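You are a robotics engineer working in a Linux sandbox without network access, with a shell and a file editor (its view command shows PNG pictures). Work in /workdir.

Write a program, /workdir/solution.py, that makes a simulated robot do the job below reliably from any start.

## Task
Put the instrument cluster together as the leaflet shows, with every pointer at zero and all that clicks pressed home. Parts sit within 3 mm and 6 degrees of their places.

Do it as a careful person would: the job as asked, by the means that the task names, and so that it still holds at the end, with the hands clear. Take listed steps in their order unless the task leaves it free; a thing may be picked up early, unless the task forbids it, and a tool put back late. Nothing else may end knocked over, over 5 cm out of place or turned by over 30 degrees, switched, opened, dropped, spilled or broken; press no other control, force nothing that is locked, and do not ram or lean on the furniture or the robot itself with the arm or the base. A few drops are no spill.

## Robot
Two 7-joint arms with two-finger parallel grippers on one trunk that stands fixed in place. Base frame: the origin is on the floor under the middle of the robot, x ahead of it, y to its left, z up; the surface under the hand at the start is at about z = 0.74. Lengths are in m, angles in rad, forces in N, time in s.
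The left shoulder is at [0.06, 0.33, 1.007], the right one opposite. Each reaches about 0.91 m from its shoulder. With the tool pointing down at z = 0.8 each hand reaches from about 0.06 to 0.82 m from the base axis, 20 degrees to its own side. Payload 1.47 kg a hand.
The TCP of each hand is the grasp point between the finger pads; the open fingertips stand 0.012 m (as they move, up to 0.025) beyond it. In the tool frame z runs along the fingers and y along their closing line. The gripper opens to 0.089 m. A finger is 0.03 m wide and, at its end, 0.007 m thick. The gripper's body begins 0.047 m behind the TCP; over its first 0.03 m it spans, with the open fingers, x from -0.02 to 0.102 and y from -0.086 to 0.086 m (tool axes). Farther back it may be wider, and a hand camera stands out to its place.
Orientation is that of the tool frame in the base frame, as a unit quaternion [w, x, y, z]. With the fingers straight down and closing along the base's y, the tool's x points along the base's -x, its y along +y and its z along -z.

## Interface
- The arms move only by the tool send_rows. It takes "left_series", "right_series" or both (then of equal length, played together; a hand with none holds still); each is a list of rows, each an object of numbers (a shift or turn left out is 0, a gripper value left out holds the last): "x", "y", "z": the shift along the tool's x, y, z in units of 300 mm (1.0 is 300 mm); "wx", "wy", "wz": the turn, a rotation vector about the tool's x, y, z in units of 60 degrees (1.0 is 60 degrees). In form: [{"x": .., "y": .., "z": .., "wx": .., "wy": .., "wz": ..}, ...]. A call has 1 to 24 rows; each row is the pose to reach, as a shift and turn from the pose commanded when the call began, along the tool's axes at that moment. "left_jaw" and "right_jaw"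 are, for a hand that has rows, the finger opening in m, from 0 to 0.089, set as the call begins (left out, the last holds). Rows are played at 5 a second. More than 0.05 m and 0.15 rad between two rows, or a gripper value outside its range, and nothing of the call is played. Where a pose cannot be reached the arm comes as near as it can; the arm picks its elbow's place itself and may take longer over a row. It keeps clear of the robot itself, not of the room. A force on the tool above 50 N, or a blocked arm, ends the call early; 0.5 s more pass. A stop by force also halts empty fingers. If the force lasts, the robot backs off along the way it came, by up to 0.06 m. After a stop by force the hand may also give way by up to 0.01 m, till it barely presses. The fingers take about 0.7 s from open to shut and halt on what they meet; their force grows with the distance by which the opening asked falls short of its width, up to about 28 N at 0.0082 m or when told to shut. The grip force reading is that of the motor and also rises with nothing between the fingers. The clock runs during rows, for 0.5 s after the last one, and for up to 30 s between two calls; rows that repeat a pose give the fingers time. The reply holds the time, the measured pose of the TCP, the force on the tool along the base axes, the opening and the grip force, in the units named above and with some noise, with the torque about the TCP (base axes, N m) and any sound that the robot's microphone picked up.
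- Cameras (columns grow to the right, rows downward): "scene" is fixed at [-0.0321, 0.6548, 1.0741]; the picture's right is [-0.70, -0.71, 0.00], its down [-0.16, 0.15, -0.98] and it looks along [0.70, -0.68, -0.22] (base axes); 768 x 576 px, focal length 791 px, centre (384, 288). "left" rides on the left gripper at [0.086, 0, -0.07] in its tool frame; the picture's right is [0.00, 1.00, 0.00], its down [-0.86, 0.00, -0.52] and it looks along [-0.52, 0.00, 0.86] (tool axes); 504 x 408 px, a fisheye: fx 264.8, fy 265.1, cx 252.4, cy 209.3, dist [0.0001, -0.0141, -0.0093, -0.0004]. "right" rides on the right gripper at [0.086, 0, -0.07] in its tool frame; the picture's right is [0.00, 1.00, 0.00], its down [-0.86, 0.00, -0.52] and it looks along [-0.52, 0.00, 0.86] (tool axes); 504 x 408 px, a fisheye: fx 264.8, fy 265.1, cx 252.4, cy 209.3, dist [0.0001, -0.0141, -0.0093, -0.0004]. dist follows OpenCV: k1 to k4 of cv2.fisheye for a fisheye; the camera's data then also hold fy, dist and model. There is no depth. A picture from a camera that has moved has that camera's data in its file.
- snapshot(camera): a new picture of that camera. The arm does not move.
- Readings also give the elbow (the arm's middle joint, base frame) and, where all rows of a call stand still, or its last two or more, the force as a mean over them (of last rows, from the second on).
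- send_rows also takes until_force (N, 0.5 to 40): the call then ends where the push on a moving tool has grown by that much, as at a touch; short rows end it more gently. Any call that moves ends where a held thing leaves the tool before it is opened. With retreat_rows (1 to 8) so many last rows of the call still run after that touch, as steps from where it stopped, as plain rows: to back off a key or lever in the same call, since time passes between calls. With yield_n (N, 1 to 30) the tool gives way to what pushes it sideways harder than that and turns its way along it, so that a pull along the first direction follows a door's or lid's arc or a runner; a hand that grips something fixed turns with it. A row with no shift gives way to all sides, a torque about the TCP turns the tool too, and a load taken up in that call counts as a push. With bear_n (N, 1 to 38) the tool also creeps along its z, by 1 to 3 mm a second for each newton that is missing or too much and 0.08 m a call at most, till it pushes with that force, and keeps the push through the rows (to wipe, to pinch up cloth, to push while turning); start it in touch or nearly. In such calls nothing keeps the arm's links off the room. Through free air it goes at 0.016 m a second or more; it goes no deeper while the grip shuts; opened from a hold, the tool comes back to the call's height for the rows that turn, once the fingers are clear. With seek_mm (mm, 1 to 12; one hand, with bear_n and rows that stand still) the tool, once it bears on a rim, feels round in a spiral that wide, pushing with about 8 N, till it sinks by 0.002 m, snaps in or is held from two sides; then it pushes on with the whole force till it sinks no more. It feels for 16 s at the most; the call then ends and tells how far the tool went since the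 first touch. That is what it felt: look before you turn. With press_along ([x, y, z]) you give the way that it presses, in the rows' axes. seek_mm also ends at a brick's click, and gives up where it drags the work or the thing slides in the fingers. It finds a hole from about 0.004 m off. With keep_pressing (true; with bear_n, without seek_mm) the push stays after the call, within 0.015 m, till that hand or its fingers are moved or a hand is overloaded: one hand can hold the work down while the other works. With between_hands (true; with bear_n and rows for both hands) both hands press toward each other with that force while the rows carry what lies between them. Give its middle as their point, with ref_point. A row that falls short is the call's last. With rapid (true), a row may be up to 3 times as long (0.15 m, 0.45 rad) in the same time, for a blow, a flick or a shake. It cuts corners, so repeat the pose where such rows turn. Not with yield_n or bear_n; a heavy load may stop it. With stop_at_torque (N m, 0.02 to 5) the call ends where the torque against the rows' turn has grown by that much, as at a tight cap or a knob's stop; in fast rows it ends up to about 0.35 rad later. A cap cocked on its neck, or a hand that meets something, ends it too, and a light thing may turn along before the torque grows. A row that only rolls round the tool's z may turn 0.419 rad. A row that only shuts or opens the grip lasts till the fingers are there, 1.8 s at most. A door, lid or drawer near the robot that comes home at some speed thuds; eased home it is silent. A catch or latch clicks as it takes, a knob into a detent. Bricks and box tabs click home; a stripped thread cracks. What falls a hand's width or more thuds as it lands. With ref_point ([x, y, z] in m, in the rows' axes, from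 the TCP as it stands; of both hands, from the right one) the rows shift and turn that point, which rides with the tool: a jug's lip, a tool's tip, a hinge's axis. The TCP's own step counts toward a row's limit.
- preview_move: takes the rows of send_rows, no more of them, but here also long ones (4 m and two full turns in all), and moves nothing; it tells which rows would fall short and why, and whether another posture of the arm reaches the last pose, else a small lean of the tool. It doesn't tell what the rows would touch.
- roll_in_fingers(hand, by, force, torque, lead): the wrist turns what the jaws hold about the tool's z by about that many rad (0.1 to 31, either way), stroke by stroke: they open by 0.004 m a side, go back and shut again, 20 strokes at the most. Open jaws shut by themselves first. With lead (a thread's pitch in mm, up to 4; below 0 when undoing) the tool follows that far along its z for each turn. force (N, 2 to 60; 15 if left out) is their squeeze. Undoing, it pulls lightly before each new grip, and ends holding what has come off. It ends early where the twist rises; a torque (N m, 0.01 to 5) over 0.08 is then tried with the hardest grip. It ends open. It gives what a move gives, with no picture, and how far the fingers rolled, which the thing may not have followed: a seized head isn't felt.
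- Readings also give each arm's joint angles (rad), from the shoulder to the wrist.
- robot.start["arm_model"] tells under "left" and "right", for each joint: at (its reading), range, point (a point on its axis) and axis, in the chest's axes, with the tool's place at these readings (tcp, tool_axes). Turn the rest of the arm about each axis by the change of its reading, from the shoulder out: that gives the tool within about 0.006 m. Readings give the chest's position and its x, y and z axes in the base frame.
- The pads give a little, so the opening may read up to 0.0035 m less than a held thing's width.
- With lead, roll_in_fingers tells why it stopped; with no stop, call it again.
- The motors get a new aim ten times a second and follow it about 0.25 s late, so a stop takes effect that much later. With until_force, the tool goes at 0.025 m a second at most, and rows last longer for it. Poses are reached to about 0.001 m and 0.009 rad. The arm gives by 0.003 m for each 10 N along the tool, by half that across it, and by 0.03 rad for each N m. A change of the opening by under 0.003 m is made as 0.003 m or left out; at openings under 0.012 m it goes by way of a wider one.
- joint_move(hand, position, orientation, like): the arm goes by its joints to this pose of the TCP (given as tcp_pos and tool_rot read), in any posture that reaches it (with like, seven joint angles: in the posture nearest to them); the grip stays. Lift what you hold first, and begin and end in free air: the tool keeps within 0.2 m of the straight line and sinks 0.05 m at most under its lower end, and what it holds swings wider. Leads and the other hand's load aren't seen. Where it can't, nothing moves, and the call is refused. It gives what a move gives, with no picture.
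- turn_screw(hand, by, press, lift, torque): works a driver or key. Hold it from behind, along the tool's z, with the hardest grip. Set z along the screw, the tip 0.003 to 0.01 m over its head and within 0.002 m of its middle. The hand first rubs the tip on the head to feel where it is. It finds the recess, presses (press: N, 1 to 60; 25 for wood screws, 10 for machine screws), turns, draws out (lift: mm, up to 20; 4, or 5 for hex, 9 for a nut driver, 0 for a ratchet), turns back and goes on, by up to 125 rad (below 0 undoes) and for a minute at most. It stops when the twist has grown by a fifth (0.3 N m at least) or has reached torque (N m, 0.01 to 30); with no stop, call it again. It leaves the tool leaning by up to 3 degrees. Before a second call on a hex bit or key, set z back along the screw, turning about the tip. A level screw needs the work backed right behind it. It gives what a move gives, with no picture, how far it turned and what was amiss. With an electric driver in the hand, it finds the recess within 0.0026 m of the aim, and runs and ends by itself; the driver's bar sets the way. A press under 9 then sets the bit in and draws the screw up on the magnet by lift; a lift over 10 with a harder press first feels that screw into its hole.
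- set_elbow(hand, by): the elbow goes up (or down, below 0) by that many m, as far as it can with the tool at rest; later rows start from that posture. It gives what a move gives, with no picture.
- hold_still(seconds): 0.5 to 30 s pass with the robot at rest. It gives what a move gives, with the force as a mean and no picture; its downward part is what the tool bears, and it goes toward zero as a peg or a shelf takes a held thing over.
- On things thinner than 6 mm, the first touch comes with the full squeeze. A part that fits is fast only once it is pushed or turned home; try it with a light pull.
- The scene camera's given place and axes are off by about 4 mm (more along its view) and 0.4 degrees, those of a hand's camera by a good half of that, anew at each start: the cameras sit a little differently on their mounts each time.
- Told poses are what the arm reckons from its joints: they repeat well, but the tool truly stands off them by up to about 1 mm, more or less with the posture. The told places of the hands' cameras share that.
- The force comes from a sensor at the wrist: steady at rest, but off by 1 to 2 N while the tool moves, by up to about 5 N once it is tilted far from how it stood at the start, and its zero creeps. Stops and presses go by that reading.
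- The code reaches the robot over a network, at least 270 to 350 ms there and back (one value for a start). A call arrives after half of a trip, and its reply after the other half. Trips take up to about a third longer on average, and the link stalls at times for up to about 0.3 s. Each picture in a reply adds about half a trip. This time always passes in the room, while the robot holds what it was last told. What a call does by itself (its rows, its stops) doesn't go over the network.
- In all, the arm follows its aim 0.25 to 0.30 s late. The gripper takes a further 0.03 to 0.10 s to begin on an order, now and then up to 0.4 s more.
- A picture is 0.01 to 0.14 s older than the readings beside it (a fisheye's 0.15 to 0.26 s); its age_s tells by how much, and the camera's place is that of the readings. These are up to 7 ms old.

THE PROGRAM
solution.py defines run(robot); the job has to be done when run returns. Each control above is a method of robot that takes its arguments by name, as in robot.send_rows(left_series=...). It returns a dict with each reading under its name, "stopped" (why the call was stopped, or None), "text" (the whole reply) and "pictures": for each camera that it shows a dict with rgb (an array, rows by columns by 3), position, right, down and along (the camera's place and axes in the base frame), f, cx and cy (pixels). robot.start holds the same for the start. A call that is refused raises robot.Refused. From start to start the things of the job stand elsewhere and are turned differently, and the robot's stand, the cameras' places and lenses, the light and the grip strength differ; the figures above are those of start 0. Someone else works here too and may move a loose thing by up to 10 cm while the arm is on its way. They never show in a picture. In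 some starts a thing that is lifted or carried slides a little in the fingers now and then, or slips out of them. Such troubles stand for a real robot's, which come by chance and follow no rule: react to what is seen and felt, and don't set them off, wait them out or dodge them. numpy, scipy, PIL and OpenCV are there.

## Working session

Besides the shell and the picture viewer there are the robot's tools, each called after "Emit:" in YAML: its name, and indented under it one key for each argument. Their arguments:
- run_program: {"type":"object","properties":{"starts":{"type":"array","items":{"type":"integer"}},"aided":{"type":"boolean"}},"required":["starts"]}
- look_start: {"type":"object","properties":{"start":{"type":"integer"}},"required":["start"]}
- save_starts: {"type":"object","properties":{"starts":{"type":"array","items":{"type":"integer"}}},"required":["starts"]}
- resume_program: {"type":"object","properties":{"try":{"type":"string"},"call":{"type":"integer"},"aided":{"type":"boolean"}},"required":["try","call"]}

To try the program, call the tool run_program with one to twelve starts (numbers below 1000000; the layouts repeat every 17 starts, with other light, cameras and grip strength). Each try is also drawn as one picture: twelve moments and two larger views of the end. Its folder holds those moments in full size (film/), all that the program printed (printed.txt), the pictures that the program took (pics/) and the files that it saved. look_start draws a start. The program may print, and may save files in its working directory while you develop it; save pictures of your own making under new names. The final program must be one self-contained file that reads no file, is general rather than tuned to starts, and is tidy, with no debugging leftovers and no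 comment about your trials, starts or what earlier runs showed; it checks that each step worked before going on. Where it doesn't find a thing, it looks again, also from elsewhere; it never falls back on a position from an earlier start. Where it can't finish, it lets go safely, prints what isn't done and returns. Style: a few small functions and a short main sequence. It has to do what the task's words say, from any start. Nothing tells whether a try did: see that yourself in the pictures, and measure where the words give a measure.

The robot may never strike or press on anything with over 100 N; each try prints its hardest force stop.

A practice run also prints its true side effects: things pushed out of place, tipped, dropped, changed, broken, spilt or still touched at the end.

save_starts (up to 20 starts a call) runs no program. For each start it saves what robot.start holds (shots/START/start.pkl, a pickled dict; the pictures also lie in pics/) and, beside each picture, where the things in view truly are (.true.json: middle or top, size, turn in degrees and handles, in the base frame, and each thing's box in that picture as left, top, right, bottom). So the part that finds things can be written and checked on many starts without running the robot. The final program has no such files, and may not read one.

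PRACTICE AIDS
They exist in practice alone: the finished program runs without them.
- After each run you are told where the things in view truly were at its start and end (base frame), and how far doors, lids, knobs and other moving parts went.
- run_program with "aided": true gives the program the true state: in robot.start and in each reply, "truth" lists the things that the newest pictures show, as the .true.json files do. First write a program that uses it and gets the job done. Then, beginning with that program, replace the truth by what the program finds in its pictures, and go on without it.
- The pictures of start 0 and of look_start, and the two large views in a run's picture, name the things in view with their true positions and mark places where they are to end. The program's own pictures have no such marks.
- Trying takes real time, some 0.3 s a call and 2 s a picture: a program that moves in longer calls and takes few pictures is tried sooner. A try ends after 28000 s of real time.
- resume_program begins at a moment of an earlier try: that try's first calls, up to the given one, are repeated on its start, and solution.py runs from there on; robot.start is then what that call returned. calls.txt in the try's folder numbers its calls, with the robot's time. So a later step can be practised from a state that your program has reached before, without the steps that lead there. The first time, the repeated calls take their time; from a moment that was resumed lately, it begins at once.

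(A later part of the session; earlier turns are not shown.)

```bash
cd /workdir && cat src/20_vision.py
```

```text
# ---------------------------------------------------------------- pictures

class View:
    """A picture of a hand's camera, with the pose of the tool that took it."""

    def __init__(self, picture, hand):
        self.hand, self.tool, self.width, self.maps = hand, hand.pose, hand.width, {}
        self.rgb = picture['rgb'].astype(np.float32)
        self.focal = np.array([picture['f'], picture['fy']])
        self.centre = np.array([picture['cx'], picture['cy']]) - 0.5
        self.dist = np.array([*picture['dist'][::-1], 1.0])
        self.gripper = gripper_shape(self.width, grow=1.2)
        red, green, blue = np.log(cv2.GaussianBlur(self.rgb, (0, 0), 0.6) + 3).transpose(2, 0, 1)
        self.tint = np.dstack([red - green, blue - green, green])

    @property
    def camera(self):
        return self.tool @ self.hand.mount

    def project(self, points):
        """Pixels of points given in the camera's frame."""
        r = np.linalg.norm(points[..., :2], axis=-1) + 1e-12
        angle = np.arctan2(r, points[..., 2])
        return self.centre + self.focal * points[..., :2] * (angle * np.polyval(self.dist, angle ** 2) / r)[..., None]

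    def shows(self, points, others=()):
        """Which points of the camera's frame are in the picture and hidden by neither the gripper nor other things."""
        pixels, size = self.project(points), np.array(self.rgb.shape[1::-1])
        seen = ((pixels > 3) & (pixels < size - 4)).all(-1) & (unit(points)[..., 2] > 0.53)
        seen &= ~self.gripper.hides(self.hand.mount[:3, 3], apply(self.hand.mount, points), 0.0)
        for other in others:
            into = inv(other.pose) @ self.camera
            rays, centre = unit(points), apply(inv(into), other.shape.middle)
            near = seen & (np.linalg.norm(np.cross(rays, centre), axis=-1) < other.shape.radius)
            seen[near] = ~other.shape.hides(into[:3, 3], apply(into, points[near]))
        return seen

    def closeness(self, point, others=()):
        """How well a point of the base frame is seen: zero if it is not."""
        point = apply(inv(self.camera), [point])
        return (self.shows(point, others) * point[:, 2] / (point ** 2).sum())[0]

    def white(self):
        """The tint of white in this camera, from the blue of the kit boards."""
        tints, blue = self.tint.reshape(-1, 3), np.array(BLUE[:2])
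        for tolerance in (0.25, 0.15, 0.08, 0.05, 0.05):
            near = tints[(np.abs(tints[:, :2] - blue) < tolerance).all(1) & (tints[:, 2] > 3.3)]
            if len(near) < 1500:
                return None
            blue = np.median(near[:, :2], 0)
        return np.median(near, 0) - (*BLUE[:2], -0.48)

    def likeness(self, colour, pixels):
        """How like a colour the picture is at these pixels, from 0 to 1."""
        if colour not in self.maps:
            u, v, light = (self.tint - self.hand.white - (colour.u, colour.v, 0)).transpose(2, 0, 1)
            off = ((u / colour.stretch) ** 2 + (v + colour.slant * u) ** 2) / colour.tolerance ** 2
            within = np.clip(0.5 + 4 * np.minimum(light - colour.dark, colour.light - light), 0, 1)
            self.maps[colour] = (within / (1 + off ** 2)).astype(np.float32)
        return sample(self.maps[colour], pixels)

    def seen(self, colour, points):
        """How like a colour these points of the base frame look; zero where they are out of sight."""
        points = apply(inv(self.camera), points)
        return self.shows(points) * self.likeness(colour, self.project(points))

    def find_edges(self, T, edges, reach):
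        """For each edge sample the strongest step in colour across it: pixel, normal and weight."""
        points = apply(T, edges[:, :3])
        pixels = self.project(points)
        along = unit(self.project(points + 1e-4 * edges[:, 3:6] @ T[:3, :3].T) - pixels)
        normal = along[:, ::-1] * (1, -1)
        offsets = np.arange(-reach - 1, reach + 1.01, 0.25)
        across = pixels[:, None] + offsets[:, None] * normal[:, None]
        profile = sum(sample(self.rgb, across + k * along[:, None], cv2.INTER_CUBIC) for k in (-1, 0, 1)) / 3
        step, offsets = profile[:, 6:] - profile[:, :-6], offsets[3:-3]
        strength = np.where(edges[:, 6:] == 0, np.linalg.norm(step, axis=2), edges[:, 6:] * step.sum(2) / 1.7)
        before, here, after = strength[:, :-2], strength[:, 1:-1], strength[:, 2:]
        peaks = np.where((here >= before) & (here > after), here, 0) / (1 + (offsets[1:-1] / reach) ** 2)
        best = np.arange(len(edges)), peaks.argmax(1)
        a, b, c = before[best], here[best], after[best]
        offset = offsets[1:-1][best[1]] + 0.25 * np.clip((a - c) / (2 * (a - 2 * b + c) - 1e-6), -1, 1)
        return pixels + offset[:, None] * normal, normal, np.clip((peaks[best] - 5) / 20, 0, 1)


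def sample(image, pixels, how=cv2.INTER_LINEAR):
    return cv2.remap(image, pixels.astype(np.float32), None, how)


# ---------------------------------------------------------------- finding parts

@lru_cache(None)
def template(shape, rest):
    """A resting shape seen from above: its pose over the ground, pixel size, height, and its colours' masks by yaw."""
    T = pose(-apply(shape.rests[rest], shape.middle) * (1, 1, 0)) @ shape.rests[rest]
    pixel = float(np.clip(shape.radius / MM / 14, 1.2, 3.5))
    count = int(shape.radius / MM / pixel) + 5
    steps = (np.arange(3 * (2 * count + 1)) - 3 * count - 1) * pixel / 3
    eye = apply(inv(T), (0, 0, 20.0))
    depth, paint = shape.cast(eye, unit(apply(inv(T), grid(steps, steps)) - eye))
    masks, turned = {}, {}
    for colour in shape.keys:
        inner = (paint == shape.colours.index(colour)).astype(np.float32)
        if inner.sum() > 100:
            outer = cv2.dilate(inner, cv2.getStructuringElement(cv2.MORPH_ELLIPSE, (21, 21))) - inner
            masks[colour] = 9 * cv2.resize(inner / inner.sum() - outer / outer.sum(), (2 * count + 1,) * 2,
                                           interpolation=cv2.INTER_AREA)
    for yaw in range(0, 360, 3 if shape.big else 15):
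        about = cv2.getRotationMatrix2D((count, count), -yaw, 1)
        new = np.array([cv2.warpAffine(mask, about, mask.shape) for mask in masks.values()])
        if all(np.abs(new - old).sum() > 0.13 * np.abs(new).sum() for old in turned.values()):
            turned[yaw] = new
    return T, pixel, 20 - np.median(depth[paint >= 0]), list(masks), turned


def sightings(view, shape, ground, centre, reach, others=()):
    """Score, pose and the point seen, for the places within reach mm that look like a shape resting at this height."""
    for rest in range(len(shape.rests)):
        T, pixel, height, colours, turned = template(shape, rest)
        steps = np.arange(-reach, reach, pixel)
        plane = grid(steps, steps) + (*centre[:2], ground + height)
        points = apply(inv(view.camera), plane)
        seen, pixels = view.shows(points, others), view.project(points)
        layers = [np.where(seen, view.likeness(colour, pixels), np.float32(0.3)) for colour in colours]
        scores = [np.prod([cv2.filter2D(layer, -1, mask).clip(0) for layer, mask in zip(layers, masks)], 0)
                  for masks in turned.values()]
        best, yaws = np.max(scores, 0) ** (1 / len(colours)), np.array(list(turned))[np.argmax(scores, 0)]
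        for _ in range(6):
            row, column = np.unravel_index(best.argmax(), best.shape)
            if best[row, column] > 0.2:
                place = pose((*plane[row, column, :2], ground)) @ turn(z=yaws[row, column]) @ T
                yield float(best[row, column]), place, plane[row, column]
            cv2.circle(best, (int(column), int(row)), int(shape.radius / MM / pixel), -1, -1)


def fit_edges(pairs, place, spread, reaches):
    """Finds the parameters x for which the marks of shapes best match pictures.

    pairs holds (view, shape, other things in the way); place(x) gives each shape's pose in
    its camera, and spread how far each parameter is expected to be from zero.
    Returns x and the share of the edges that were found where they belong.
    """
    spread = np.asarray(spread, float)
    x, share = np.zeros(len(spread)), 0.0
    for reach in reaches:
        found = []
        for k, ((view, shape, others), T) in enumerate(zip(pairs, place(x))):
            edges = shape.edges(inv(T)[:3, 3])
            if others is not None:
                edges = edges[~shape.hides(inv(T)[:3, 3], edges[:, :3]) & view.shows(apply(T, edges[:, :3]), others)]
            if len(edges) > 8:
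                found.append((k, view, edges[:, :3], *view.find_edges(T, edges, reach)))
        if not found:
            return x, 0.0

        def misses(x):
            poses = place(x)
            return np.concatenate([((view.project(apply(poses[k], points)) - pixels) * normal).sum(1)
                                   for k, view, points, pixels, normal, _ in found])
        clear = np.concatenate([f[-1] for f in found])
        miss, change = misses(x), np.zeros(len(x))
        slopes = np.stack([(misses(x + 0.01 * e) - miss) / 0.01 for e in np.eye(len(x))], 1)
        for scale in (0.6, 0.4, 0.25, 0.2, 0.2):
            weight = 4 * clear / (1 + ((miss + slopes @ change) / (scale * reach)) ** 2) ** 2
            change = -np.linalg.solve(slopes.T * weight @ slopes + np.diag(spread ** -2),
                                      slopes.T * weight @ miss + x / spread ** 2)
        x = x + change
        share = np.mean((clear > 0.15) & (np.abs(miss + slopes @ change) < 0.7))
    return x, share


def nudge(x):
    return shift(*x[:3]) @ turn(*x[3:6])


FIXED = 1e-3
FLAT = (5, 5, 2, FIXED, FIXED, 4)
FREE = (5, 5, 5, 3, 3, 4)
WIDE = (7, 5, 3.5, 2.5, 1.5, 1.5)


def locate(views, shape, guess, spread=FLAT, reaches=WIDE, others=()):
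    """A part's pose near a guess, by its edges, and how well it matches; spread is along and about its axes."""
    cameras = [inv(view.camera) @ guess for view in views]
    x, share = fit_edges([(view, shape, others) for view in views],
                         lambda x: [C @ nudge(x) for C in cameras], spread, reaches)
    return guess @ nudge(x), share


def resemblance(views, shape, T, others=()):
    """How well the pictures show each colour of a shape where it belongs, from 0 to 1."""
    steps, found = np.linspace(-1, 1, 80) * shape.radius / MM, [[] for _ in shape.colours]
    for view in views:
        C = inv(view.camera) @ T
        centre = apply(C, shape.middle)
        across = unit(np.cross(centre, (0.4, 1, 0)))
        rays = unit(apply(pose(centre, np.transpose([across, np.cross(unit(centre), across), unit(centre)])),
                          grid(steps, steps)))
        depth, paint = shape.cast(inv(C)[:3, 3], rays @ C[:3, :3])
        points = rays * np.minimum(depth, 1.0)[..., None]
        facing = np.hypot(*np.gradient(np.minimum(depth, 1.0))) < 2 * (steps[1] - steps[0]) * MM
        seen, pixels = view.shows(points, others) & facing, view.project(points)
        for k, colour in enumerate(shape.colours):
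            found[k] += view.likeness(colour, pixels)[seen & (paint == k)].tolist()
    return np.mean([(sum(values) + 3) / (len(values) + 10) for values in found])


def along_axes(spread, T):
    """A spread given along the axes of one frame, along those of the frame T in it."""
    return np.sqrt(np.reshape(spread, (2, 3)) ** 2 @ T[:3, :3] ** 2).ravel()


def match(views, shape, guess, spread, others=()):
    """A part's pose near a guess, and how well its edges and colours match there, from 0 to 1."""
    T, share = locate(views, shape, guess, spread, (10, *WIDE) if shape.big else WIDE, others)
    return T, (share + resemblance(views, shape, T, others)) / 2


def match_around(views, shape, guess, spread, others=()):
    """The best match, starting from the guess and from either side of it wherever the spread is wide."""
    steps = [side * step for step in np.diag(spread)[np.greater(spread, (1, 1, 1, 10, 10, 10))] for side in (-1.3, 1.3)]
    return max((match(views, shape, guess @ nudge(step), spread, others) for step in [np.zeros(6), *steps]),
               key=lambda fit: fit[1] - 0.01 * apart(guess, fit[0])[0])


def settle(views, shape, guess, others=(), sure=False):
    """The pose of a resting part near a rough guess, turned the way that matches best, and how well it does.

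    Unless the pictures are sure to tell more, a small part is taken to lie level, at the height guessed.
    """
    spread = (6, 6, 2, shape.tips, shape.tips, 4) if shape.big else (3, 3, 2 if sure else 0.3, FIXED, FIXED, 10)
    fits = [match(views, shape, guess @ flip, along_axes(spread, guess @ flip), others) for flip in shape.flips]
    T, quality = max(fits, key=lambda fit: fit[1])
    if sure and not shape.big and shape.tips > 1:
        aslant, better = match_around(views, shape, T, along_axes((1, 1, 1, shape.tips, shape.tips, 5), T), others)
        if better > quality + 0.08 and apart(T, aslant)[1] > 10:
            return aslant, better
    return T, quality


def calibrate(hand, views, parts):
    """Finds how the camera sits on its hand from its own fingers and from level parts; returns how well all fits."""
    pairs = [pair for view in views
             for pair in [(view, gripper_shape(view.width), None)] + [(view, part.shape, ()) for part in parts]]

    def poses(x):
        return [level(part.pose) @ shift(*p[:3]) @ turn(z=p[3]) for part, p in zip(parts, x[6:].reshape(-1, 4))]

    def place(x):
        mount = inv(CAMERA @ nudge(x))
        return [mount @ T for view in views for T in (np.eye(4), *(inv(view.tool) @ T for T in poses(x)))]
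    x, share = fit_edges(pairs, place, [3, 3, 5, 0.4, 0.4, 0.4] + [6, 6, 6, 3] * len(parts), (14, 10) + WIDE)
    hand.mount = CAMERA @ nudge(x)
    for part, T in zip(parts, poses(x)):
        part.pose = T
    return share
```

```bash
cd /workdir && cat src/30_hand.py
```

```text
# ---------------------------------------------------------------- arms

CRUISE = 0.875


class Arm:
    """Forward and inverse kinematics from the robot's own arm model."""

    def __init__(self, start, side):
        model = start['arm_model'][side]
        self.chest = pose(start['chest position'], np.array(start['chest axes']).T)
        self.zero, self.limits = np.array(model['at']), np.array(model['range']).T
        self.points, self.axes = np.array(model['point']), unit(np.array(model['axis']))
        self.tool = pose(model['tcp'], Rotation.from_matrix(np.array(model['tool_axes']).T).as_matrix())
        self.shoulder = apply(self.chest, self.points[0])
        self.sense = 1 if side == 'left' else -1

    def forward(self, q):
        """The tool's pose and its Jacobian."""
        T, points, axes = self.chest, [], []
        for point, axis, angle in zip(self.points, self.axes, q - self.zero):
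            points.append(apply(T, point))
            axes.append(T[:3, :3] @ axis)
            joint = spin(axis * angle)
            joint[:3, 3] = point - joint[:3, :3] @ point
            T = T @ joint
        T = T @ self.tool
        return T, np.vstack([np.cross(axes, T[:3, 3] - points).T, np.transpose(axes)])

    def spare(self, T):
        """How much reach is left at this pose, in m."""
        to_shoulder = self.shoulder - apply(T, (0, 0, -0.247))
        along = to_shoulder @ T[:3, 2]
        return 0.648 - np.hypot(along, np.sqrt(max(to_shoulder @ to_shoulder - along ** 2, 0)) - 0.076)

    def posture(self, T):
        """Joint angles for a pose with the elbow up and clear of the joint limits, or None."""
        way = apply(T, (0, 0, -0.247)) - self.shoulder
        azimuth = np.arctan2(way[1], way[0])
        roll = (self.sense * (np.arctan2(-T[1, 0], -T[0, 0]) - azimuth)) % (2 * np.pi) - np.pi
        low, high = self.limits[0] + 0.25, self.limits[1] - 0.25
        for last in (roll, -roll, 0.0):
            q = np.array([-self.sense * azimuth, 0.4, 0.0, 1.9, 0.0, 0.9, np.clip(last, low[6], high[6])])
            for step in range(40):
                now, jacobian = self.forward(q)
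                error = np.r_[T[:3, 3] - now[:3, 3], 0.3 * rotvec(T @ inv(now))]
                jacobian[3:] *= 0.3
                wish = np.where((q < low) | (q > high), 0.1, [0, 0, 1e-2, 0, 0, 0, 0]) * (step < 30)
                goal = np.clip(q * [1, 1, 0, 1, 1, 1, 1], low, high)
                change = np.linalg.solve(jacobian.T @ jacobian + np.diag(wish ** 2 + 2e-4),
                                         jacobian.T @ error + wish ** 2 * (goal - q))
                q = q + change * min(1, 0.4 / (np.abs(change).max() + 1e-9))
            if np.linalg.norm(error) < 1e-3 and (q > low - 0.12).all() and (q < high + 0.12).all() and abs(q[4]) < 1.7:
                return q
        return None

    def strain(self, T):
        """A cost for an awkward elbow or wrist; it is endless where a pose cannot be taken."""
        q = self.posture(T)
        return np.inf if q is None else 4 * abs(q[2]) + 8 * max(0.0, abs(q[6]) - 2.4) + 40 * max(0.0, 0.3 - q[5])


class Hand:
    """One arm with its gripper and camera; load is the part that it holds, and grip the tool's pose on that part."""

    def __init__(self, robot, side):
        self.robot, self.side, self.arm = robot, side, Arm(robot.start, side)
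        self.mount, self.white, self.level, self.snaps = CAMERA, None, None, 0
        self.load, self.grip, self.held, self.origin = None, None, 0.0, None
        self.note(robot.start)
        self.aim = self.pose

    def note(self, reply):
        """Takes over the readings of a reply."""
        w, x, y, z = reply[self.side + '_tool_rot']
        self.pose = pose(reply[self.side + '_tcp_pos'], Rotation.from_quat([x, y, z, w]).as_matrix())
        self.force = np.array(reply[self.side + '_ft_force'])
        self.joints = np.array(reply[self.side + '_joint angles'])
        self.width = reply[self.side + '_grip_width'] / MM
        self.snaps += (reply.get('heard') or '').count('snap')
        if self.load:
            self.load.pose = self.pose @ inv(self.grip)

    def rows(self, path):
        steps = [inv(self.aim) @ T for T in path]
        return [dict(zip(('x', 'y', 'z', 'wx', 'wy', 'wz'),
                         np.r_[step[:3, 3] / 0.3, rotvec(step) / (np.pi / 3)].tolist())) for step in steps]

    def path(self, goals, step):
        path = [self.aim]
        for goal in goals:
            start, (distance, angle) = path[-1], apart(path[-1], goal)
            count = max(1, int(np.ceil(max(distance / step, angle / 8))))
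            path += [blend(start, goal, (k + 1) / count) for k in range(count)]
        return path[1:]

    def arrive(self, reply, goal):
        """Keeps track of the commanded pose and the load after a move; tells whether the goal was reached."""
        self.note(reply)
        self.aim = pose(self.pose[:3, 3], blend(goal, self.pose, 1 if apart(goal, self.pose)[1] > 0.7 else 0.3)[:3, :3])
        if self.load and self.width < self.held - 3:
            name, self.held = self.load.shape.name, self.width
            if self.width < 2:
                self.load = None
            raise Trouble(f'the {name} slipped')
        return not (reply['stopped'] or 'out of reach' in reply['text'])

    def move(self, *goals, jaw=None, step=40.0, rest=1, **options):
        """Goes straight through poses, by step mm a row, and rests at the last for some rows."""
        path = self.path(goals, step) + [goals[-1]] * rest
        if jaw is not None:
            options[self.side + '_jaw'] = float(np.clip(jaw * MM, 0, 0.089))
        for first in range(0, len(path), 24):
            rows = path[first:first + 24]
            reply = self.robot.send_rows(**{self.side + '_series': self.rows(rows)}, **options)
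            if not self.arrive(reply, rows[-1]):
                return False
        return True

    def within_reach(self, T):
        """The pose, moved toward the shoulder or away from it as far as is needed."""
        inward, spare = unit((self.arm.shoulder - T[:3, 3]) * (1, 1, 0)), self.arm.spare(T)
        return pose(inward * 1.1 * (np.clip(spare, 0.012, 0.44) - spare)) @ T

    def raised(self, T, height=CRUISE):
        return self.within_reach(pose((0, 0, max(0.0, height - T[2, 3]))) @ T)

    def swing(self, goal, posture):
        """Goes by the joints into a posture; tells whether the goal was reached."""
        x, y, z, w = Rotation.from_matrix(goal[:3, :3]).as_quat()
        try:
            return self.arrive(self.robot.joint_move(hand=self.side, position=goal[:3, 3].tolist(),
                                                     orientation=[w, x, y, z], like=posture.tolist()), goal)
        except self.robot.Refused:
            note('rows', self.side, 0, self.pose)
            return False

    def go(self, goal, jaw=None):
        """Goes through free air: up, across and down; a long way by the joints, which keeps the elbow up."""
        posture, (distance, angle) = self.arm.posture(goal), apart(self.aim, goal)
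        if posture is None:
            raise Trouble('a pose is out of reach')
        if distance < 100 and angle < 25 and np.abs(posture - self.joints).max() < 0.7:
            through = self.move(self.raised(self.aim, goal[2, 3]), self.raised(goal, self.aim[2, 3]), goal, jaw=jaw)
        else:
            if jaw is not None or self.aim[2, 3] < CRUISE - 2 * MM:
                self.move(self.raised(self.aim), jaw=jaw, rest=0)
            over, roll = self.raised(goal), self.arm.sense * (self.joints[6] - posture[6])
            through = (self.swing(over, posture) or self.move(*sweep(self.aim, over, roll))
                       or self.swing(over, self.joints)) and self.move(goal, step=25)
        if not through:
            raise Trouble('the arm did not get through')

    def lower(self, goal, start, end=0.0, force=2.0):
        """Comes from start mm before a pose to end mm beyond it, or to a touch; returns how far beyond it got.

        A load goes straight down, and empty fingers along themselves. Two stops on the way take up the joints' play.
        """
        way = np.array([0, 0, -1.0]) if self.load else goal[:3, 2]
        far, near, last = (shift(*way * z) @ goal for z in (-start - 3, -start, end))
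        back = pose(way * min(0.0, (far - self.aim)[:3, 3] @ way)) @ self.aim
        if self.move(back, far, step=5, until_force=4) and self.move(near, step=3, until_force=4):
            self.move(last, step=2, until_force=force)
        return (self.pose - goal)[:3, 3] @ way / MM

    def press(self, force):
        """Pushes down, and a little toward the shoulder, since the arm gives way outward."""
        way = 0.4 * unit((self.arm.shoulder - self.aim[:3, 3]) * (1, 1, 0)) - (0, 0, 1)
        start, height = self.aim, self.pose[2, 3]
        self.move(pose(way * (force + 3) * MM) @ start, step=1.7, rest=0, until_force=force)
        self.move(pose((0, 0, self.pose[2, 3] - height)) @ start, step=5)

    def take(self, part, grip, width, tolerance=0.12):
        """Shuts the fingers on a part and tells whether they hold it; they centre it, but leave it as deep as it was."""
        x, _, z = (inv(part.pose @ grip) @ self.pose)[:3, 3] / MM
        opening = self.width
        self.move(self.aim, jaw=0)
        if abs(self.width - width) > tolerance * width + 1:
            self.move(self.aim, jaw=opening)
            return False
        self.load, self.grip, self.held, self.origin = part, grip @ shift(x, 0, z), self.width, part.pose
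        return True

    def release(self, back, wider=5.0):
        self.load = None
        self.move(self.aim, jaw=self.width + wider)
        self.move(self.within_reach(self.aim @ shift(z=-back)), step=15)

    def look(self):
        reply = self.robot.snapshot(camera=self.side)
        self.snaps += (reply.get('heard') or '').count('snap')
        return View(reply['pictures'][self.side], self)

    def measure_load(self, view, spread):
        """Corrects the grip from a picture; the spread is given along the tool's axes."""
        fit = locate if self.load.shape.big else match_around
        T, share = fit([view], self.load.shape, view.tool @ inv(self.grip), along_axes(spread, inv(self.grip)))
        note('in hand', self.load.shape.name, share, inv(view.tool) @ T @ self.grip)
        self.load.pose, self.grip = T, inv(T) @ view.tool

    def lookout(self, x, y, z):
        """A pose from which the camera at this point looks down, the gripper being on the robot's side of it."""
        return self.within_reach(hand_at((x, y, z), 180, -20) @ shift(-86, 0, 70))
```

```bash
cd /workdir && cat src/40_bench.py
```

```text
# ---------------------------------------------------------------- the bench

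# A rough plan takes a part only to lay it down elsewhere; slack is the room left beside a lamp's body (mm).
Plan = namedtuple('Plan', 'hand grip width opening cost rough slack', defaults=[False, 0.0])
KIT = {CIRCUIT: 1, DIAL: 1, HOOD: 1, LENS: 1, LAMP: 4, LONG: 2, SHORT: 2, BUTTON: 1, DISPLAY: 1}


class Bench:
    """The two hands and what is known of the things before them."""

    def __init__(self, robot):
        self.left, self.right = self.hands = Hand(robot, 'left'), Hand(robot, 'right')
        self.fixed, self.loose, self.views, self.level = [], [], [], 0.748
        self.phantoms, self.snags, self.laid = [], [], []

    def things(self, *but):
        return [part for part in self.fixed + self.loose if part not in but]

    def fitted(self, shape):
        return [part for part in self.fixed if part.shape is shape]

    def fix(self, part):
        self.loose.remove(part)
        self.fixed.append(part)

    def other(self, hand):
        return self.right if hand is self.left else self.left

    def use(self, hand):
        """Parks the other hand at its side."""
        other = self.other(hand)
        if other.arm.sense * other.aim[1, 3] < 0.44 or other.aim[2, 3] < CRUISE - MM:
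            other.go(other.lookout(0.45, 0.5 * other.arm.sense, 1.04))
        return hand

    def clear(self, T):
        """The tool pose, pushed back from the leaflet as far as is needed."""
        for leaflet in self.fitted(LEAFLET):
            x, y, _ = apply(inv(leaflet.pose) @ T, gripper_shape(60).hull).T
            T = pose(-leaflet.pose[:3, 1] * (y[np.abs(x) < 0.25] + 0.015).max(initial=0)) @ T
        return T

    def drop(self, points, things):
        """The points moved up or down to the surface of the table or of the things on it."""
        centre = points.reshape(-1, 3).mean(0)
        reach, eye = np.linalg.norm((points - centre)[..., :2], axis=-1).max(), np.array([*centre[:2], 50.0])
        heights, rays = np.full(points.shape[:-1], self.level - 8 * MM), unit(points - eye)
        for part in things:
            if np.linalg.norm((part.middle - centre)[:2]) < reach + part.shape.radius:
                depth = part.shape.cast(apply(inv(part.pose), eye), rays @ part.pose[:3, :3])[0]
                heights = np.maximum(heights, eye[2] + depth * rays[..., 2])
        return np.concatenate([points[..., :2], heights[..., None]], -1)

    def candidates(self, view, shape, others, area):
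        """Score and rough pose of what looks like a shape, on the kit board and table or in an area (centre, mm)."""
        eye = view.camera[:3, 3]
        centre, reach = area or ([*(eye + 0.2 * view.camera[:3, 2])[:2], self.level], 400 if shape.big else 240)
        for score, T, point in sightings(view, shape, centre[2], centre, reach, others):
            if not (area or shape.big):
                under = (T[:3, 3] if tilt(T) < 30 else point) + grid(*[np.array([-2.0, 0, 2])] * 2)
                rise = np.median(self.drop(under, self.fitted(BOARD))[..., 2]) - self.level
                T = pose((point - eye) / (point - eye)[2] * rise) @ T
            if T[0, 3] > 0.24:
                yield score * min(1.0, 0.8 + 0.05 * view.closeness(point)), Part(shape, T)

    def search(self, views, shape, but=None, area=None):
        """The parts of this shape that the pictures show and that are not known yet, best first."""
        others, tried, found, parts = self.things(but), [], [], []
        known = [part for part in others if not (part.shape.big or shape.big)]
        for score, rough in sorted((item for view in views for item in self.candidates(view, shape, others, area)),
                                   key=lambda item: -item[0]):
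            if len(tried) < 16 and not any(rough.same(part) for part in tried):
                tried.append(rough)
                nearest = sorted(views, key=lambda view: -view.closeness(rough.middle, others))[:3]
                T, quality = settle(nearest, shape, rough.pose, others)
                doubt = sum(part.shape is shape and rough.overlaps(part, 0.5) for part in self.phantoms)
                found.append((np.sqrt(score * quality) - 0.05 * doubt, Part(shape, T)))
        for merit, part in sorted(found, key=lambda item: -item[0]):
            if merit > 0.44 and not any(part.overlaps(other, 0.8) for other in parts + known):
                note('found', shape.name, merit, part.pose)
                parts.append(part)
        return parts

    def survey(self, thorough):
        """Looks over the bench and lists the loose parts anew; if thorough, from more places and on the plates too."""
        x, y, _ = self.fitted(HOUSING)[0].middle
        places = {self.right: [(0.45, -0.4), (0.68, -0.4)],
                  self.left: [(x + i, y + j) for i, j in ((-0.03, 0.36), (0.1, 0.36), (0.23, 0.36), (0.2, 0.11), (-0.03, 0.11))]}
        if thorough:
            places[self.right] += [(x + 0.2, y - 0.12), (x + 0.03, y - 0.05), (x - 0.08, y - 0.12)]
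            places[self.left] += [(x + 0.04, y + 0.02), (x - 0.1, y + 0.25), (x + 0.05, y + 0.5)]
        self.views, self.loose, self.laid = [], self.laid, []
        for hand, points in places.items():
            self.use(hand)
            for point in points:
                hand.go(hand.lookout(*point, 0.99 if hand is self.left else 1.04), jaw=89)
                self.views.append(hand.look())
        self.take_stock(thorough)

    def take_stock(self, thorough):
        if not self.fitted(LEAFLET):
            self.find_leaflet()
        for shape, count in KIT.items():
            plates = [(part.pose[:3, 3], 150) for part in self.things() if part.shape in (CIRCUIT, DIAL, LENS)]
            for area in [None] + plates * thorough:
                missing = count - sum(part.shape is shape for part in self.things())
                self.loose += self.search(self.views, shape, area=area)[:missing] if missing else []

    def find_leaflet(self):
        """Finds the foot of the leaflet, and along it the stretch where there is paper."""
        housing, steps = self.fitted(HOUSING)[0].pose, np.arange(-450, 450, 5.0)
        feet = [(score, T) for view in self.views
                for score, T, _ in sightings(view, FOOT, self.level, apply(housing, (0, 0.3, 0)), 400)
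                if (inv(housing) @ T)[1, 3] > 0.22 and abs(heading(inv(housing) @ T)) < 45]
        if feet:
            T = max(feet, key=lambda foot: foot[0])[1] @ turn(x=-35)
            margin = apply(T @ shift(z=14), grid(steps, np.zeros(1)))
            paper = sum(view.seen(WHITE, margin) - view.seen(MINT, margin) for view in self.views)[0]
            self.fixed.append(Part(LEAFLET, T @ shift(steps[np.convolve(paper, np.ones(85), 'same').argmax()])))
            note('found', 'leaflet', 0, self.fixed[-1].pose)

    def look_around(self, hand, tool):
        """Two pictures of the place where a tool pose works."""
        views = []
        for side in (-40, 40):
            self.use(hand).go(hand.raised(self.clear(shift(z=72) @ tool @ shift(-70, side)), 0.85), jaw=60)
            views.append(hand.look())
        return views

    def overlook(self, hand, T):
        """Two pictures of a big part from above."""
        return self.look_around(hand, T @ hand_at((0, 0, 0.03), 270 - 180 * (T[0, 1] < 0)))

    def inspect(self, views, part):
        """Measures a loose part anew, and finds it again if it has been moved; a small one is set on what bears it."""
        shape, others = part.shape, self.things(part)
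        T, quality = settle(views, shape, part.pose, others, sure=True)
        note('inspect', shape.name, quality, T)
        if quality < (0.42 if shape is LENS else 0.52):
            for found in self.search(views, shape, part)[:1]:
                T, quality = settle(views, shape, found.pose, others, sure=True)
                if quality > 0.3:
                    break
            else:
                self.phantoms.append(part)
                raise Trouble(f'the {shape.name} is no longer there')
        part.pose = T
        if not shape.big and np.abs(T[2, :3]).max() > 0.99:
            ground = self.drop(T[:3, 3] + grid(*[np.arange(-4, 5, 2.0)] * 2), others)[..., 2] - self.level
            heights = [views[0].hand.level + rest[2, 3] for rest in shape.rests if abs(rest[2, 2] - T[2, 2]) < 0.5]
            gap = min(np.add.outer(ground, heights).ravel() - T[2, 3], key=abs)
            grounded, better = settle(views, shape, pose((0, 0, gap)) @ T, others)
            if abs(gap) < 4 * MM or better > quality:
                part.pose = grounded

    def obstacles(self, part):
        """Points on top of what stands up around a part."""
        steps = np.arange(-180, 180, 2) if part.shape.big else np.r_[-130:-30:2, -30:30:0.5, 30:130:2]
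        points = self.drop(part.middle + grid(steps, steps), self.things(part))
        return points[points[..., 2] > part.bottom + 3 * MM]

    def best(self, part, plans, place=None, margin=1.0):
        """The plan that is in reach at the part and at its place, keeps the gripper clear and costs least, or None."""
        points, chosen, least = self.obstacles(part), None, np.inf
        for plan in sorted(plans, key=lambda plan: plan.cost):
            goals = [T @ plan.grip for T in (part.pose, place) if T is not None]
            if plan.cost + 1.25 < least and all(plan.hand.arm.spare(shift(z=z) @ goal) > 0.008
                                                for goal in goals for z in (0, 25)):
                gap = gripper_shape(plan.opening).gap(apply(inv(goals[0]), points))
                cost = plan.cost + 10 / np.clip(gap, 0.1, 8)
                cost += 100 * sum(np.less(apart(goals[0], snag), (6, 12)).all() for snag in self.snags)
                for goal in goals:
                    if gap > margin and cost < least:
                        cost += plan.hand.arm.strain(goal)
                if gap > margin and cost < least:
                    chosen, least = plan._replace(cost=cost), cost
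        note('plan', chosen and chosen.hand.side, least, part.pose @ chosen.grip if chosen else part.pose)
        return chosen

    def room(self, part, size=(65, 65)):
        """The middles of bare, flat patches of this size (mm along x and y), those just left of the housing first."""
        wish = self.fitted(HOUSING)[0].middle + (-0.03, 0.17, 0)
        steps, patch = np.arange(-500, 500, 5.0), np.ones((size[1] // 5, size[0] // 5))
        points = self.drop(self.fitted(BOARD)[0].middle + grid(steps, steps), self.things(part))
        bare = np.max([view.seen(BLUE, points) + view.seen(MINT, points) for view in self.views], 0) > 0.3
        points = points[sum(cv2.erode((bare & (np.abs(points[..., 2] - height) < MM)).astype(np.uint8), patch)
                            for height in (self.level, self.level - 8 * MM)) > 0]
        return points[np.argsort(np.linalg.norm(points - wish, axis=1))][:700:7]
```

```bash
cd /workdir && cat src/50_handling.py
```

```text
# ---------------------------------------------------------------- handling parts

ROUGH = 50
SLIDE = (3, 1, 2, 1, 3, 1)


def grips(hands, width, frame, depth, yaws, leans=(0,), offsets=(0,), cost=0.0, play=7.0):
    """Plans for pinching a part at the origin of a level frame on it; a leaning finger holds it near its low corner."""
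    return [Plan(hand, frame @ pinch(width, depth, yaw, offset, lean), width, width + play,
                 cost + 2 * rank + 0.3 * abs(lean) + 0.1 * abs(offset), cost >= ROUGH)
            for rank, hand in enumerate(hands) for yaw in yaws for lean in leans
            for offset in (offsets if lean == 0 else [np.sign(lean) * 10])]


def pick(bench, part, plans_for, place=None):
    """Looks at a part from near by, takes it by the best of the plans and lifts it; returns the hand and the plan."""
    plan, unseen = bench.best(part, plans_for(bench, part), place), np.eye(4)
    for attempt in range(9):
        hand = plan.hand if plan else bench.left if part.middle[1] > 0 else bench.right
        above = part.pose @ plan.grip if plan else hand_at(part.middle + (0, 0, 0.025), 180)
        bench.inspect(bench.look_around(hand, above), part)
        plan = bench.best(part, plans_for(bench, part), place)
        if attempt < 4 and not part.shape.big and (plan is None or plan.cost > ROUGH + 19):
            if shove(bench, part) or shift_dial(bench, part):
                plan = bench.best(part, plans_for(bench, part), place)
                continue
        if plan is None:
            raise Trouble(f'the {part.shape.name} cannot be reached')
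        if plan.hand is not hand:
            continue
        hand.go(hand.within_reach(part.pose @ plan.grip @ shift(z=-28)), jaw=plan.opening)
        if not still_there(bench, hand.look(), part) and apart(part.pose, unseen)[0] > 3:
            unseen = part.pose
            continue
        goal = part.pose @ plan.grip
        if hand.lower(goal, 14, force=4) > -2:
            if plan.slack:
                nestle(hand, part, plan)
            if hand.take(part, plan.grip, plan.width, 0.4 if plan.rough else 0.12):
                hand.move(hand.within_reach(shift(z=20) @ hand.aim), step=8, rest=0)
                return hand, plan
        note('snag', part.shape.name, hand.width, inv(goal) @ hand.pose)
        bench.snags.append(goal)
        hand.move(hand.within_reach(hand.aim @ shift(z=-40)), step=15)
    raise Trouble(f'the {part.shape.name} could not be taken')


def ways_out(bench, part):
    """Level frames under a small part, each with a distance along its x at which the ground is more open."""
    foot, steps = pose((*part.middle[:2], part.bottom)), np.arange(-60, 60, 1.5)
    ground = apply(inv(foot), bench.drop(apply(foot, grid(steps, steps)), bench.things(part))) / MM
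    uneven, ways = ground[np.abs(ground[..., 2]) > 3, :2], []
    for direction, distance in product(range(0, 360, 15), (10, 17, 24)):
        path = np.linspace(0, distance, 4)[:, None, None] * turn(z=direction)[:2, 0]
        room = np.linalg.norm(uneven - path, axis=2).min(1, initial=30)
        if room[1:].min() >= room[0] and (room[-1] > room[0] + 4 or part.inverted):
            ways.append((room[-1] - 0.2 * distance, foot @ turn(z=direction), distance))
    return [way[1:] for way in sorted(ways, key=lambda way: -way[0])]


def shove(bench, part):
    """Pushes a part that is hemmed in into the open, or one that stands on its head over; tells whether it did."""
    for way, distance in ways_out(bench, part):
        into, rear = inv(part.pose) @ way, apply(inv(way) @ part.pose, part.shape.hull)[:, 0].min() / MM - 3
        plans = [Plan(hand, into @ shift(rear - half, 0, height) @ tips_on((0, 0, 0), yaw), 0, 0, height / 3 - half / 3)
                 for hand in bench.hands for height in ([9] if part.inverted else [2, 7, 9])
                 for yaw, half in ((0, 15.5), (180, 15.5), (90, 7), (270, 7))]
        push = way @ shift(distance + 3) @ inv(way)
        plan = bench.best(part, plans, push @ part.pose)
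        if plan and gripper_shape(0).gap(apply(inv(push @ part.pose @ plan.grip), bench.obstacles(part))) > 1.5:
            hand, start = bench.use(plan.hand), part.pose @ plan.grip
            touch(hand, start, beyond=2)
            start = pose((0, 0, (hand.pose - start)[2, 3] + 0.8 * MM)) @ start
            hand.move(start, push @ start, step=2, until_force=5)
            hand.move(shift(z=30) @ hand.aim, step=10)
            part.pose = push @ part.pose
            note('shove', part.shape.name, distance, start)
            return True
    return False


def nestle(hand, part, plan):
    """Pushes the edges of the nearly shut fingers against a lamp's body, so that they hold all of its plug."""
    hand.move(hand.aim, jaw=plan.width + 2)
    hand.move(hand.aim @ shift(plan.slack + 1.2), step=1, until_force=2)
    part.pose = part.pose @ plan.grip @ shift((inv(part.pose @ plan.grip) @ hand.pose)[0, 3] / MM - plan.slack) @ inv(plan.grip)


def still_there(bench, view, part):
    """Checks a part's pose in a last picture and corrects it a little."""
    spread = along_axes((1, 1, 0.2, FIXED, FIXED, 2), part.pose)
    T, quality = match([view], part.shape, part.pose, spread, bench.things(part))
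    note('still', part.shape.name, quality, inv(part.pose) @ T)
    if quality > 0.42 and apart(T, part.pose)[0] < 3:
        part.pose = T
        return True
    return False


def lay(hand, place):
    """Lays the load down at a pose, by touch."""
    hand.go(hand.within_reach(shift(z=40) @ place @ hand.grip))
    hand.load.pose, hand.load = place, None
    hand.move(shift(z=20) @ place @ hand.grip, shift(z=-10) @ place @ hand.grip, step=3, until_force=2)
    hand.release(50, 8)


def set_down(bench, hand, plans_for=None):
    """Lays a small load on a free spot, where the first of some plans will work, and a big one where it came from."""
    part, origin = hand.load, hand.origin
    if part.shape is DISPLAY and abs(origin[2, 2]) > 0.7:
        # It is tipped far enough to fall on its side.
        axis = hand.grip[:3, 1] * np.array([1, 0, 0])
        origin = origin @ turn(*90 * axis)
        hand.grip = pose(part.shape.middle) @ turn(*-35 * axis) @ pose(-part.shape.middle) @ hand.grip
    for spot in [] if part.shape.big else bench.room(part):
        for direction in (0, -45, 45, -90, 90):
            T = turn(z=direction - np.degrees(np.arctan2(origin[1, 2], origin[0, 2]))) @ origin
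            T = part.pose = pose(spot - [*apply(T, part.shape.middle)[:2], apply(T, part.shape.hull)[:, 2].min()]) @ T
            if hand.arm.spare(T @ hand.grip) > 0.015 and hand.arm.strain(T @ hand.grip) < 2:
                if plans_for is None or bench.best(part, plans_for(bench, part)[:1], margin=4.5):
                    return lay(hand, T)
    lay(hand, origin)


def lying_frame(part):
    """A level frame on a part that lies on its side, with the part's top toward -y."""
    return turn(z=180 * (part.pose[2, 1] < 0)) @ turn(x=-90)


def lamp_grips(bench, part):
    """A lying lamp is taken by its plug, ready for the other hand; where that fails, anyhow, to lay it elsewhere."""
    if part.upright:
        return [plan for play in (7, 3.5) for plan in
                lamp_top_grips(bench.hands, range(0, 360, 15), (0, -10, -20), 14 - 2 * play, play)]
    if part.inverted:
        return []
    flat, plans = lying_frame(part), []
    if np.ptp(bench.drop(apply(part.pose, [(0, 0, z * MM) for z in (4, 13)]), bench.things(part))[:, 2]) < 3 * MM:
        plans = [plan._replace(slack=2.1) for plan in grips([bench.left], 6.5, flat, 4.0, [90], offsets=[17.3], play=9)]
    corners = np.array([(s * r, y) for r, y in ((3.25, 9), (5.7, 4.5), (5.7, -4.5), (2.5, -9.3)) for s in (-1, 1)])
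    square = heading(bench.fitted(HOUSING)[0].pose) - heading(part.pose @ flat)
    for yaw, play in product([0, 90, 180, 270, *(square + np.arange(0, 360, 10))], (7, 4)):
        x, y = (corners @ turn(z=yaw)[:2, :2]).T
        first, last = y < y.min() + 0.3, y > y.max() - 0.3
        askew = abs(x[first].mean() - x[last].mean())
        centre = turn(z=yaw) @ shift((x[first].mean() + x[last].mean()) / 2, (y.min() + y.max()) / 2)
        margin, cost = 12 - askew / 2 - 2 * (askew < 0.1), ROUGH + np.ptp(y) / 2 + 25 * askew / np.ptp(y) + 7 - play
        plans += grips(bench.hands, np.ptp(y), shift(z=4.5) @ flat @ centre, 4.3, [0], (0, -15, 15, -25, 25, -35, 35),
                       (0, -margin, margin), cost, play)
    return plans


def lamp_top_grips(hands, yaws, leans=(0,), cost=0.0, play=7.0):
    """The lamp is held off the fingers' middle, so that they stay clear of the housing's wall."""
    return grips(hands, 11.5, shift(z=6), 4, yaws, leans, [8], cost, play)


def display_grips(bench, part):
    """A lying display is taken by the lower part of its ends, ready for the other hand."""
    if part.upright:
        return display_top_grips(bench.hands)
    if part.inverted:
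        return grips(bench.hands, 34, shift(z=6) @ turn(x=180), 4.5, (90, 270), offsets=[-10], cost=ROUGH)
    flat, leans = lying_frame(part), (0, -15, 15, -25, 25)
    return (grips([bench.left], 34, flat, 5.5, [90], offsets=[9.5])
            + grips(bench.hands, 34, shift(z=7.5) @ flat, 2, (90, 270), leans, (0, -10, 10), ROUGH)
            + grips(bench.hands, 19.5, shift(z=5.25) @ flat, 3, (0, 180), leans, (0, -12, 12), ROUGH + 4))


def display_top_grips(hands):
    """The fingers stand a little to the rear, clear of the housing's wall."""
    return grips(hands, 34, shift(0, 5, 12), 4.5, (90, 270))


def hand_over(bench, part):
    """Passes a part from the left hand, which holds its foot, to the right one, which takes it from above."""
    left, right = bench.hands
    meeting = bench.fitted(HOUSING)[0].middle * (1, 1, 0) + (0.03, 0.165, bench.level + 0.1)
    left.go(hand_at(meeting, 90, -60) @ pose(-inv(left.grip)[:3, 3]))
    plans = display_top_grips([right]) if part.shape is DISPLAY else lamp_top_grips([right], (90, 270))
    plan, views = min(plans, key=lambda plan: (part.pose @ plan.grip)[1, 0]), []
    for side in (-35, 35):
        right.go(part.pose @ plan.grip @ shift(0, side, -42), jaw=plan.opening)
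        views.append(right.look())
    spread, holder = (2, 2, 2, *[3 if part.shape is DISPLAY else FIXED] * 3), Part(gripper_shape(left.width), left.pose)
    T, quality = max((match_around(views, part.shape, part.pose @ flip, spread, [holder])
                      for flip in part.shape.flips[:2]), key=lambda fit: fit[1])
    note('hand-over', part.shape.name, quality, inv(part.pose) @ T)
    if quality < 0.48:
        right.move(right.aim @ shift(z=-40))
        raise Trouble(f'the {part.shape.name} has turned in the fingers')
    plan = min(plans, key=lambda plan: (T @ plan.grip)[1, 0])
    part.pose = T
    right.move(T @ plan.grip @ shift(z=-24))
    if right.lower(T @ plan.grip, 8, force=3) < -3 or not right.take(part, plan.grip, plan.width):
        right.move(T @ plan.grip @ shift(z=-50))
        raise Trouble('the hands did not meet')
    right.origin = pose((*meeting[:2], bench.level + 4.5 * MM)) @ turn(z=heading(T))
    left.release(60, 9)
    return bench.use(right)


def take_upright(bench, shape, plans_for, place):
    """Takes a lamp or the display so that it hangs upright in a hand."""
    find(bench, shape)
    parts = [part for part in bench.loose if part.shape is shape]
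    part = next((part for part in parts if bench.best(part, plans_for(bench, part))), parts[0])
    for _ in range(4):
        hand, plan = pick(bench, part, plans_for, place if part.upright else None)
        if part.upright:
            return hand
        if not plan.rough:
            return hand_over(bench, part)
        set_down(bench, hand, plans_for)
    raise Trouble(f'the {shape.name} could not be stood up')


def sound(hand, home, rim, view, aside=4.0):
    """A touch aside mm beside the hole, rim mm over the load's place, tells how deep it is in the fingers.

    The picture leaves that open: it only tells the line of sight on which the load lies.
    """
    error = np.inf
    for side in (aside, -aside):
        if error > 2.3:
            error = min(error, hand.lower(home @ shift(z=rim) @ hand.grip @ shift(y=side), 3, 5, 1.5))
            note('touch', hand.load.shape.name, error, hand.pose)
    if error < -4.8:
        raise Trouble(f'something is in the way of the {hand.load.shape.name}')
    sight = apply(inv(view.camera) @ view.tool @ inv(hand.grip), hand.load.shape.middle) @ hand.mount[:3, :3].T
    hand.grip = hand.grip @ shift(*(sight / sight[2] * error))


def sink(hand, goal, start):
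    """Lowers the load toward a tool pose, going on after a mere brush; returns how far over it it stands (mm)."""
    before, over = np.inf, -hand.lower(goal, start, 3)
    while 1.9 < over < before - 0.6:
        hand.move(shift(z=-3) @ goal, step=2, until_force=2)
        before, over = over, (hand.pose - goal)[2, 3] / MM
        note('on', '', before, inv(goal) @ hand.pose)
    return over


def feel_in(hand, home, rim):
    """Lowers the load from rim mm over its place; where it stands up early, the likeliest spot left is tried next."""
    shape, snaps, spots = hand.load.shape, hand.snaps, grid(*[np.arange(-3, 3.01, 0.1)] * 2)
    inside, play = (2, 0.9) if shape.big else (3, 0.4)
    chance = (1 + (spots ** 2).sum(2) / MM ** 2) ** -3
    for _ in range(24):
        spot = spots.reshape(-1, 3)[cv2.GaussianBlur(chance, (0, 0), 7.5 * play).argmax()]
        rim = sink(hand, home @ pose(spot) @ hand.grip, rim + 1.5)
        tried = (inv(home) @ hand.load.pose)[:3, 3] * (1, 1, 0)
        note('over', '', rim, inv(home) @ hand.load.pose)
        if rim < -1.5 and hand.snaps == snaps and not shape.big:
            break
        if rim < inside or hand.snaps > snaps:
            return
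        chance *= 1 - 0.85 * np.exp(-((spots - tried) ** 2).sum(2) / (1.25 * play * MM) ** 2)
        if shape.big:
            hand.measure_load(hand.look(), SLIDE)
    raise Trouble(f'the {shape.name} did not go in')


def touch(hand, top, opening=0, beyond=5):
    """Feels with the fingertips for a surface at this tool pose; returns how much higher it is (mm)."""
    hand.go(top @ shift(z=-16), jaw=opening)
    height = -hand.lower(top, 9, beyond)
    note('top', '', height, top)
    return height


def press_home(hand, snaps):
    """Presses from a touch, harder if need be, until so many clicks have been heard in all; tells whether they were."""
    for force in (22, 32):
        if hand.snaps < snaps:
            hand.press(force)
    hand.release(40, 16 - hand.width)
    return hand.snaps >= snaps


def click_home(bench, hand, part, top, opening):
    """Presses a small part that stands loose on its place till it clicks, by a hand that can stand upright over it."""
    yaw = heading(inv(part.pose) @ hand.aim @ DOWN)
    plan = bench.best(part, [Plan(presser, tips_on((0, 0, top * MM), yaw + more, opening), 0, opening, cost + more / 30)
                             for presser, cost in ((hand, 0), (bench.other(hand), 20)) for more in range(0, 360, 90)])
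    if plan is None:
        raise Trouble(f'the {part.shape.name} cannot be pressed')
    if plan.hand is not hand:
        hand = bench.use(plan.hand)
        part.pose = locate(bench.look_around(hand, part.pose @ plan.grip), part.shape, part.pose, FLAT)[0]
    snaps = hand.snaps + 1
    if not (-3.5 < touch(hand, part.pose @ plan.grip, opening) < 3.5 and press_home(hand, snaps)):
        raise Trouble(f'the {part.shape.name} did not click')
    return hand


def tips_on(point, yaw, opening=0):
    """An upright tool pose with the fingertips on a point."""
    return hand_at(point, yaw) @ shift(z=-tip_length(opening))


def remeasure(bench, views, part, hidden_by=()):
    """Measures a part of the cluster as the hand that is to work on it sees it."""
    others = [other for other in bench.fixed if other is not part and other.shape not in (BOARD, LENS)] + [*hidden_by]
    T, share = locate(views, AS_FITTED.get(part.shape, part.shape), part.pose, (2, 2, 1, FIXED, FIXED, 1), WIDE, others)
    note('remeasure', part.shape.name, share, inv(part.pose) @ T)
    if share < 0.25:
        raise Trouble(f'the {part.shape.name} is not where it was')
    part.pose = T
    return T


def find(bench, shape):
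    """A loose part of this shape; looks again and from elsewhere, and at last under the dial plate."""
    for stage in range(4):
        parts = [part for part in bench.loose if part.shape is shape]
        if parts:
            return parts[0]
        if stage == 2:
            shift_dial(bench)
        if stage < 3:
            bench.survey(thorough=stage > 0)
    raise Trouble(f'no {shape.name} is to be seen')


def dial_grips(bench, part):
    block, leans = shift(0, 36, 6), (0, -10, 10, -20, 20)
    return (grips(bench.hands, 28, block, 4, (90, 270), leans, (0, -5, 5), play=12)
            + grips(bench.hands, 14, block, 3, (0, 180), leans, cost=5, play=10))


def shift_dial(bench, hemmed=None):
    """Moves the loose dial plate to a free place, off a part that it hems in or may hide; tells whether it did."""
    for dial in [part for part in bench.loose if part.shape is DIAL]:
        def near(T):
            return DIAL.gap(apply(inv(T), [(hemmed or dial).middle])) < 30
        places = [pose(spot) @ turn(z=yaw + more) @ DIAL.rests[0] for yaw, size in ((90, (115, 265)), (0, (265, 115)))
                  for spot in bench.room(dial, size)[::4] for more in (0, 180)] if near(dial.pose) else []
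        for place in places:
            if not near(place) and bench.best(dial, dial_grips(bench, dial), place):
                lay(pick(bench, dial, dial_grips, place)[0], place)
                return True
    return False
```

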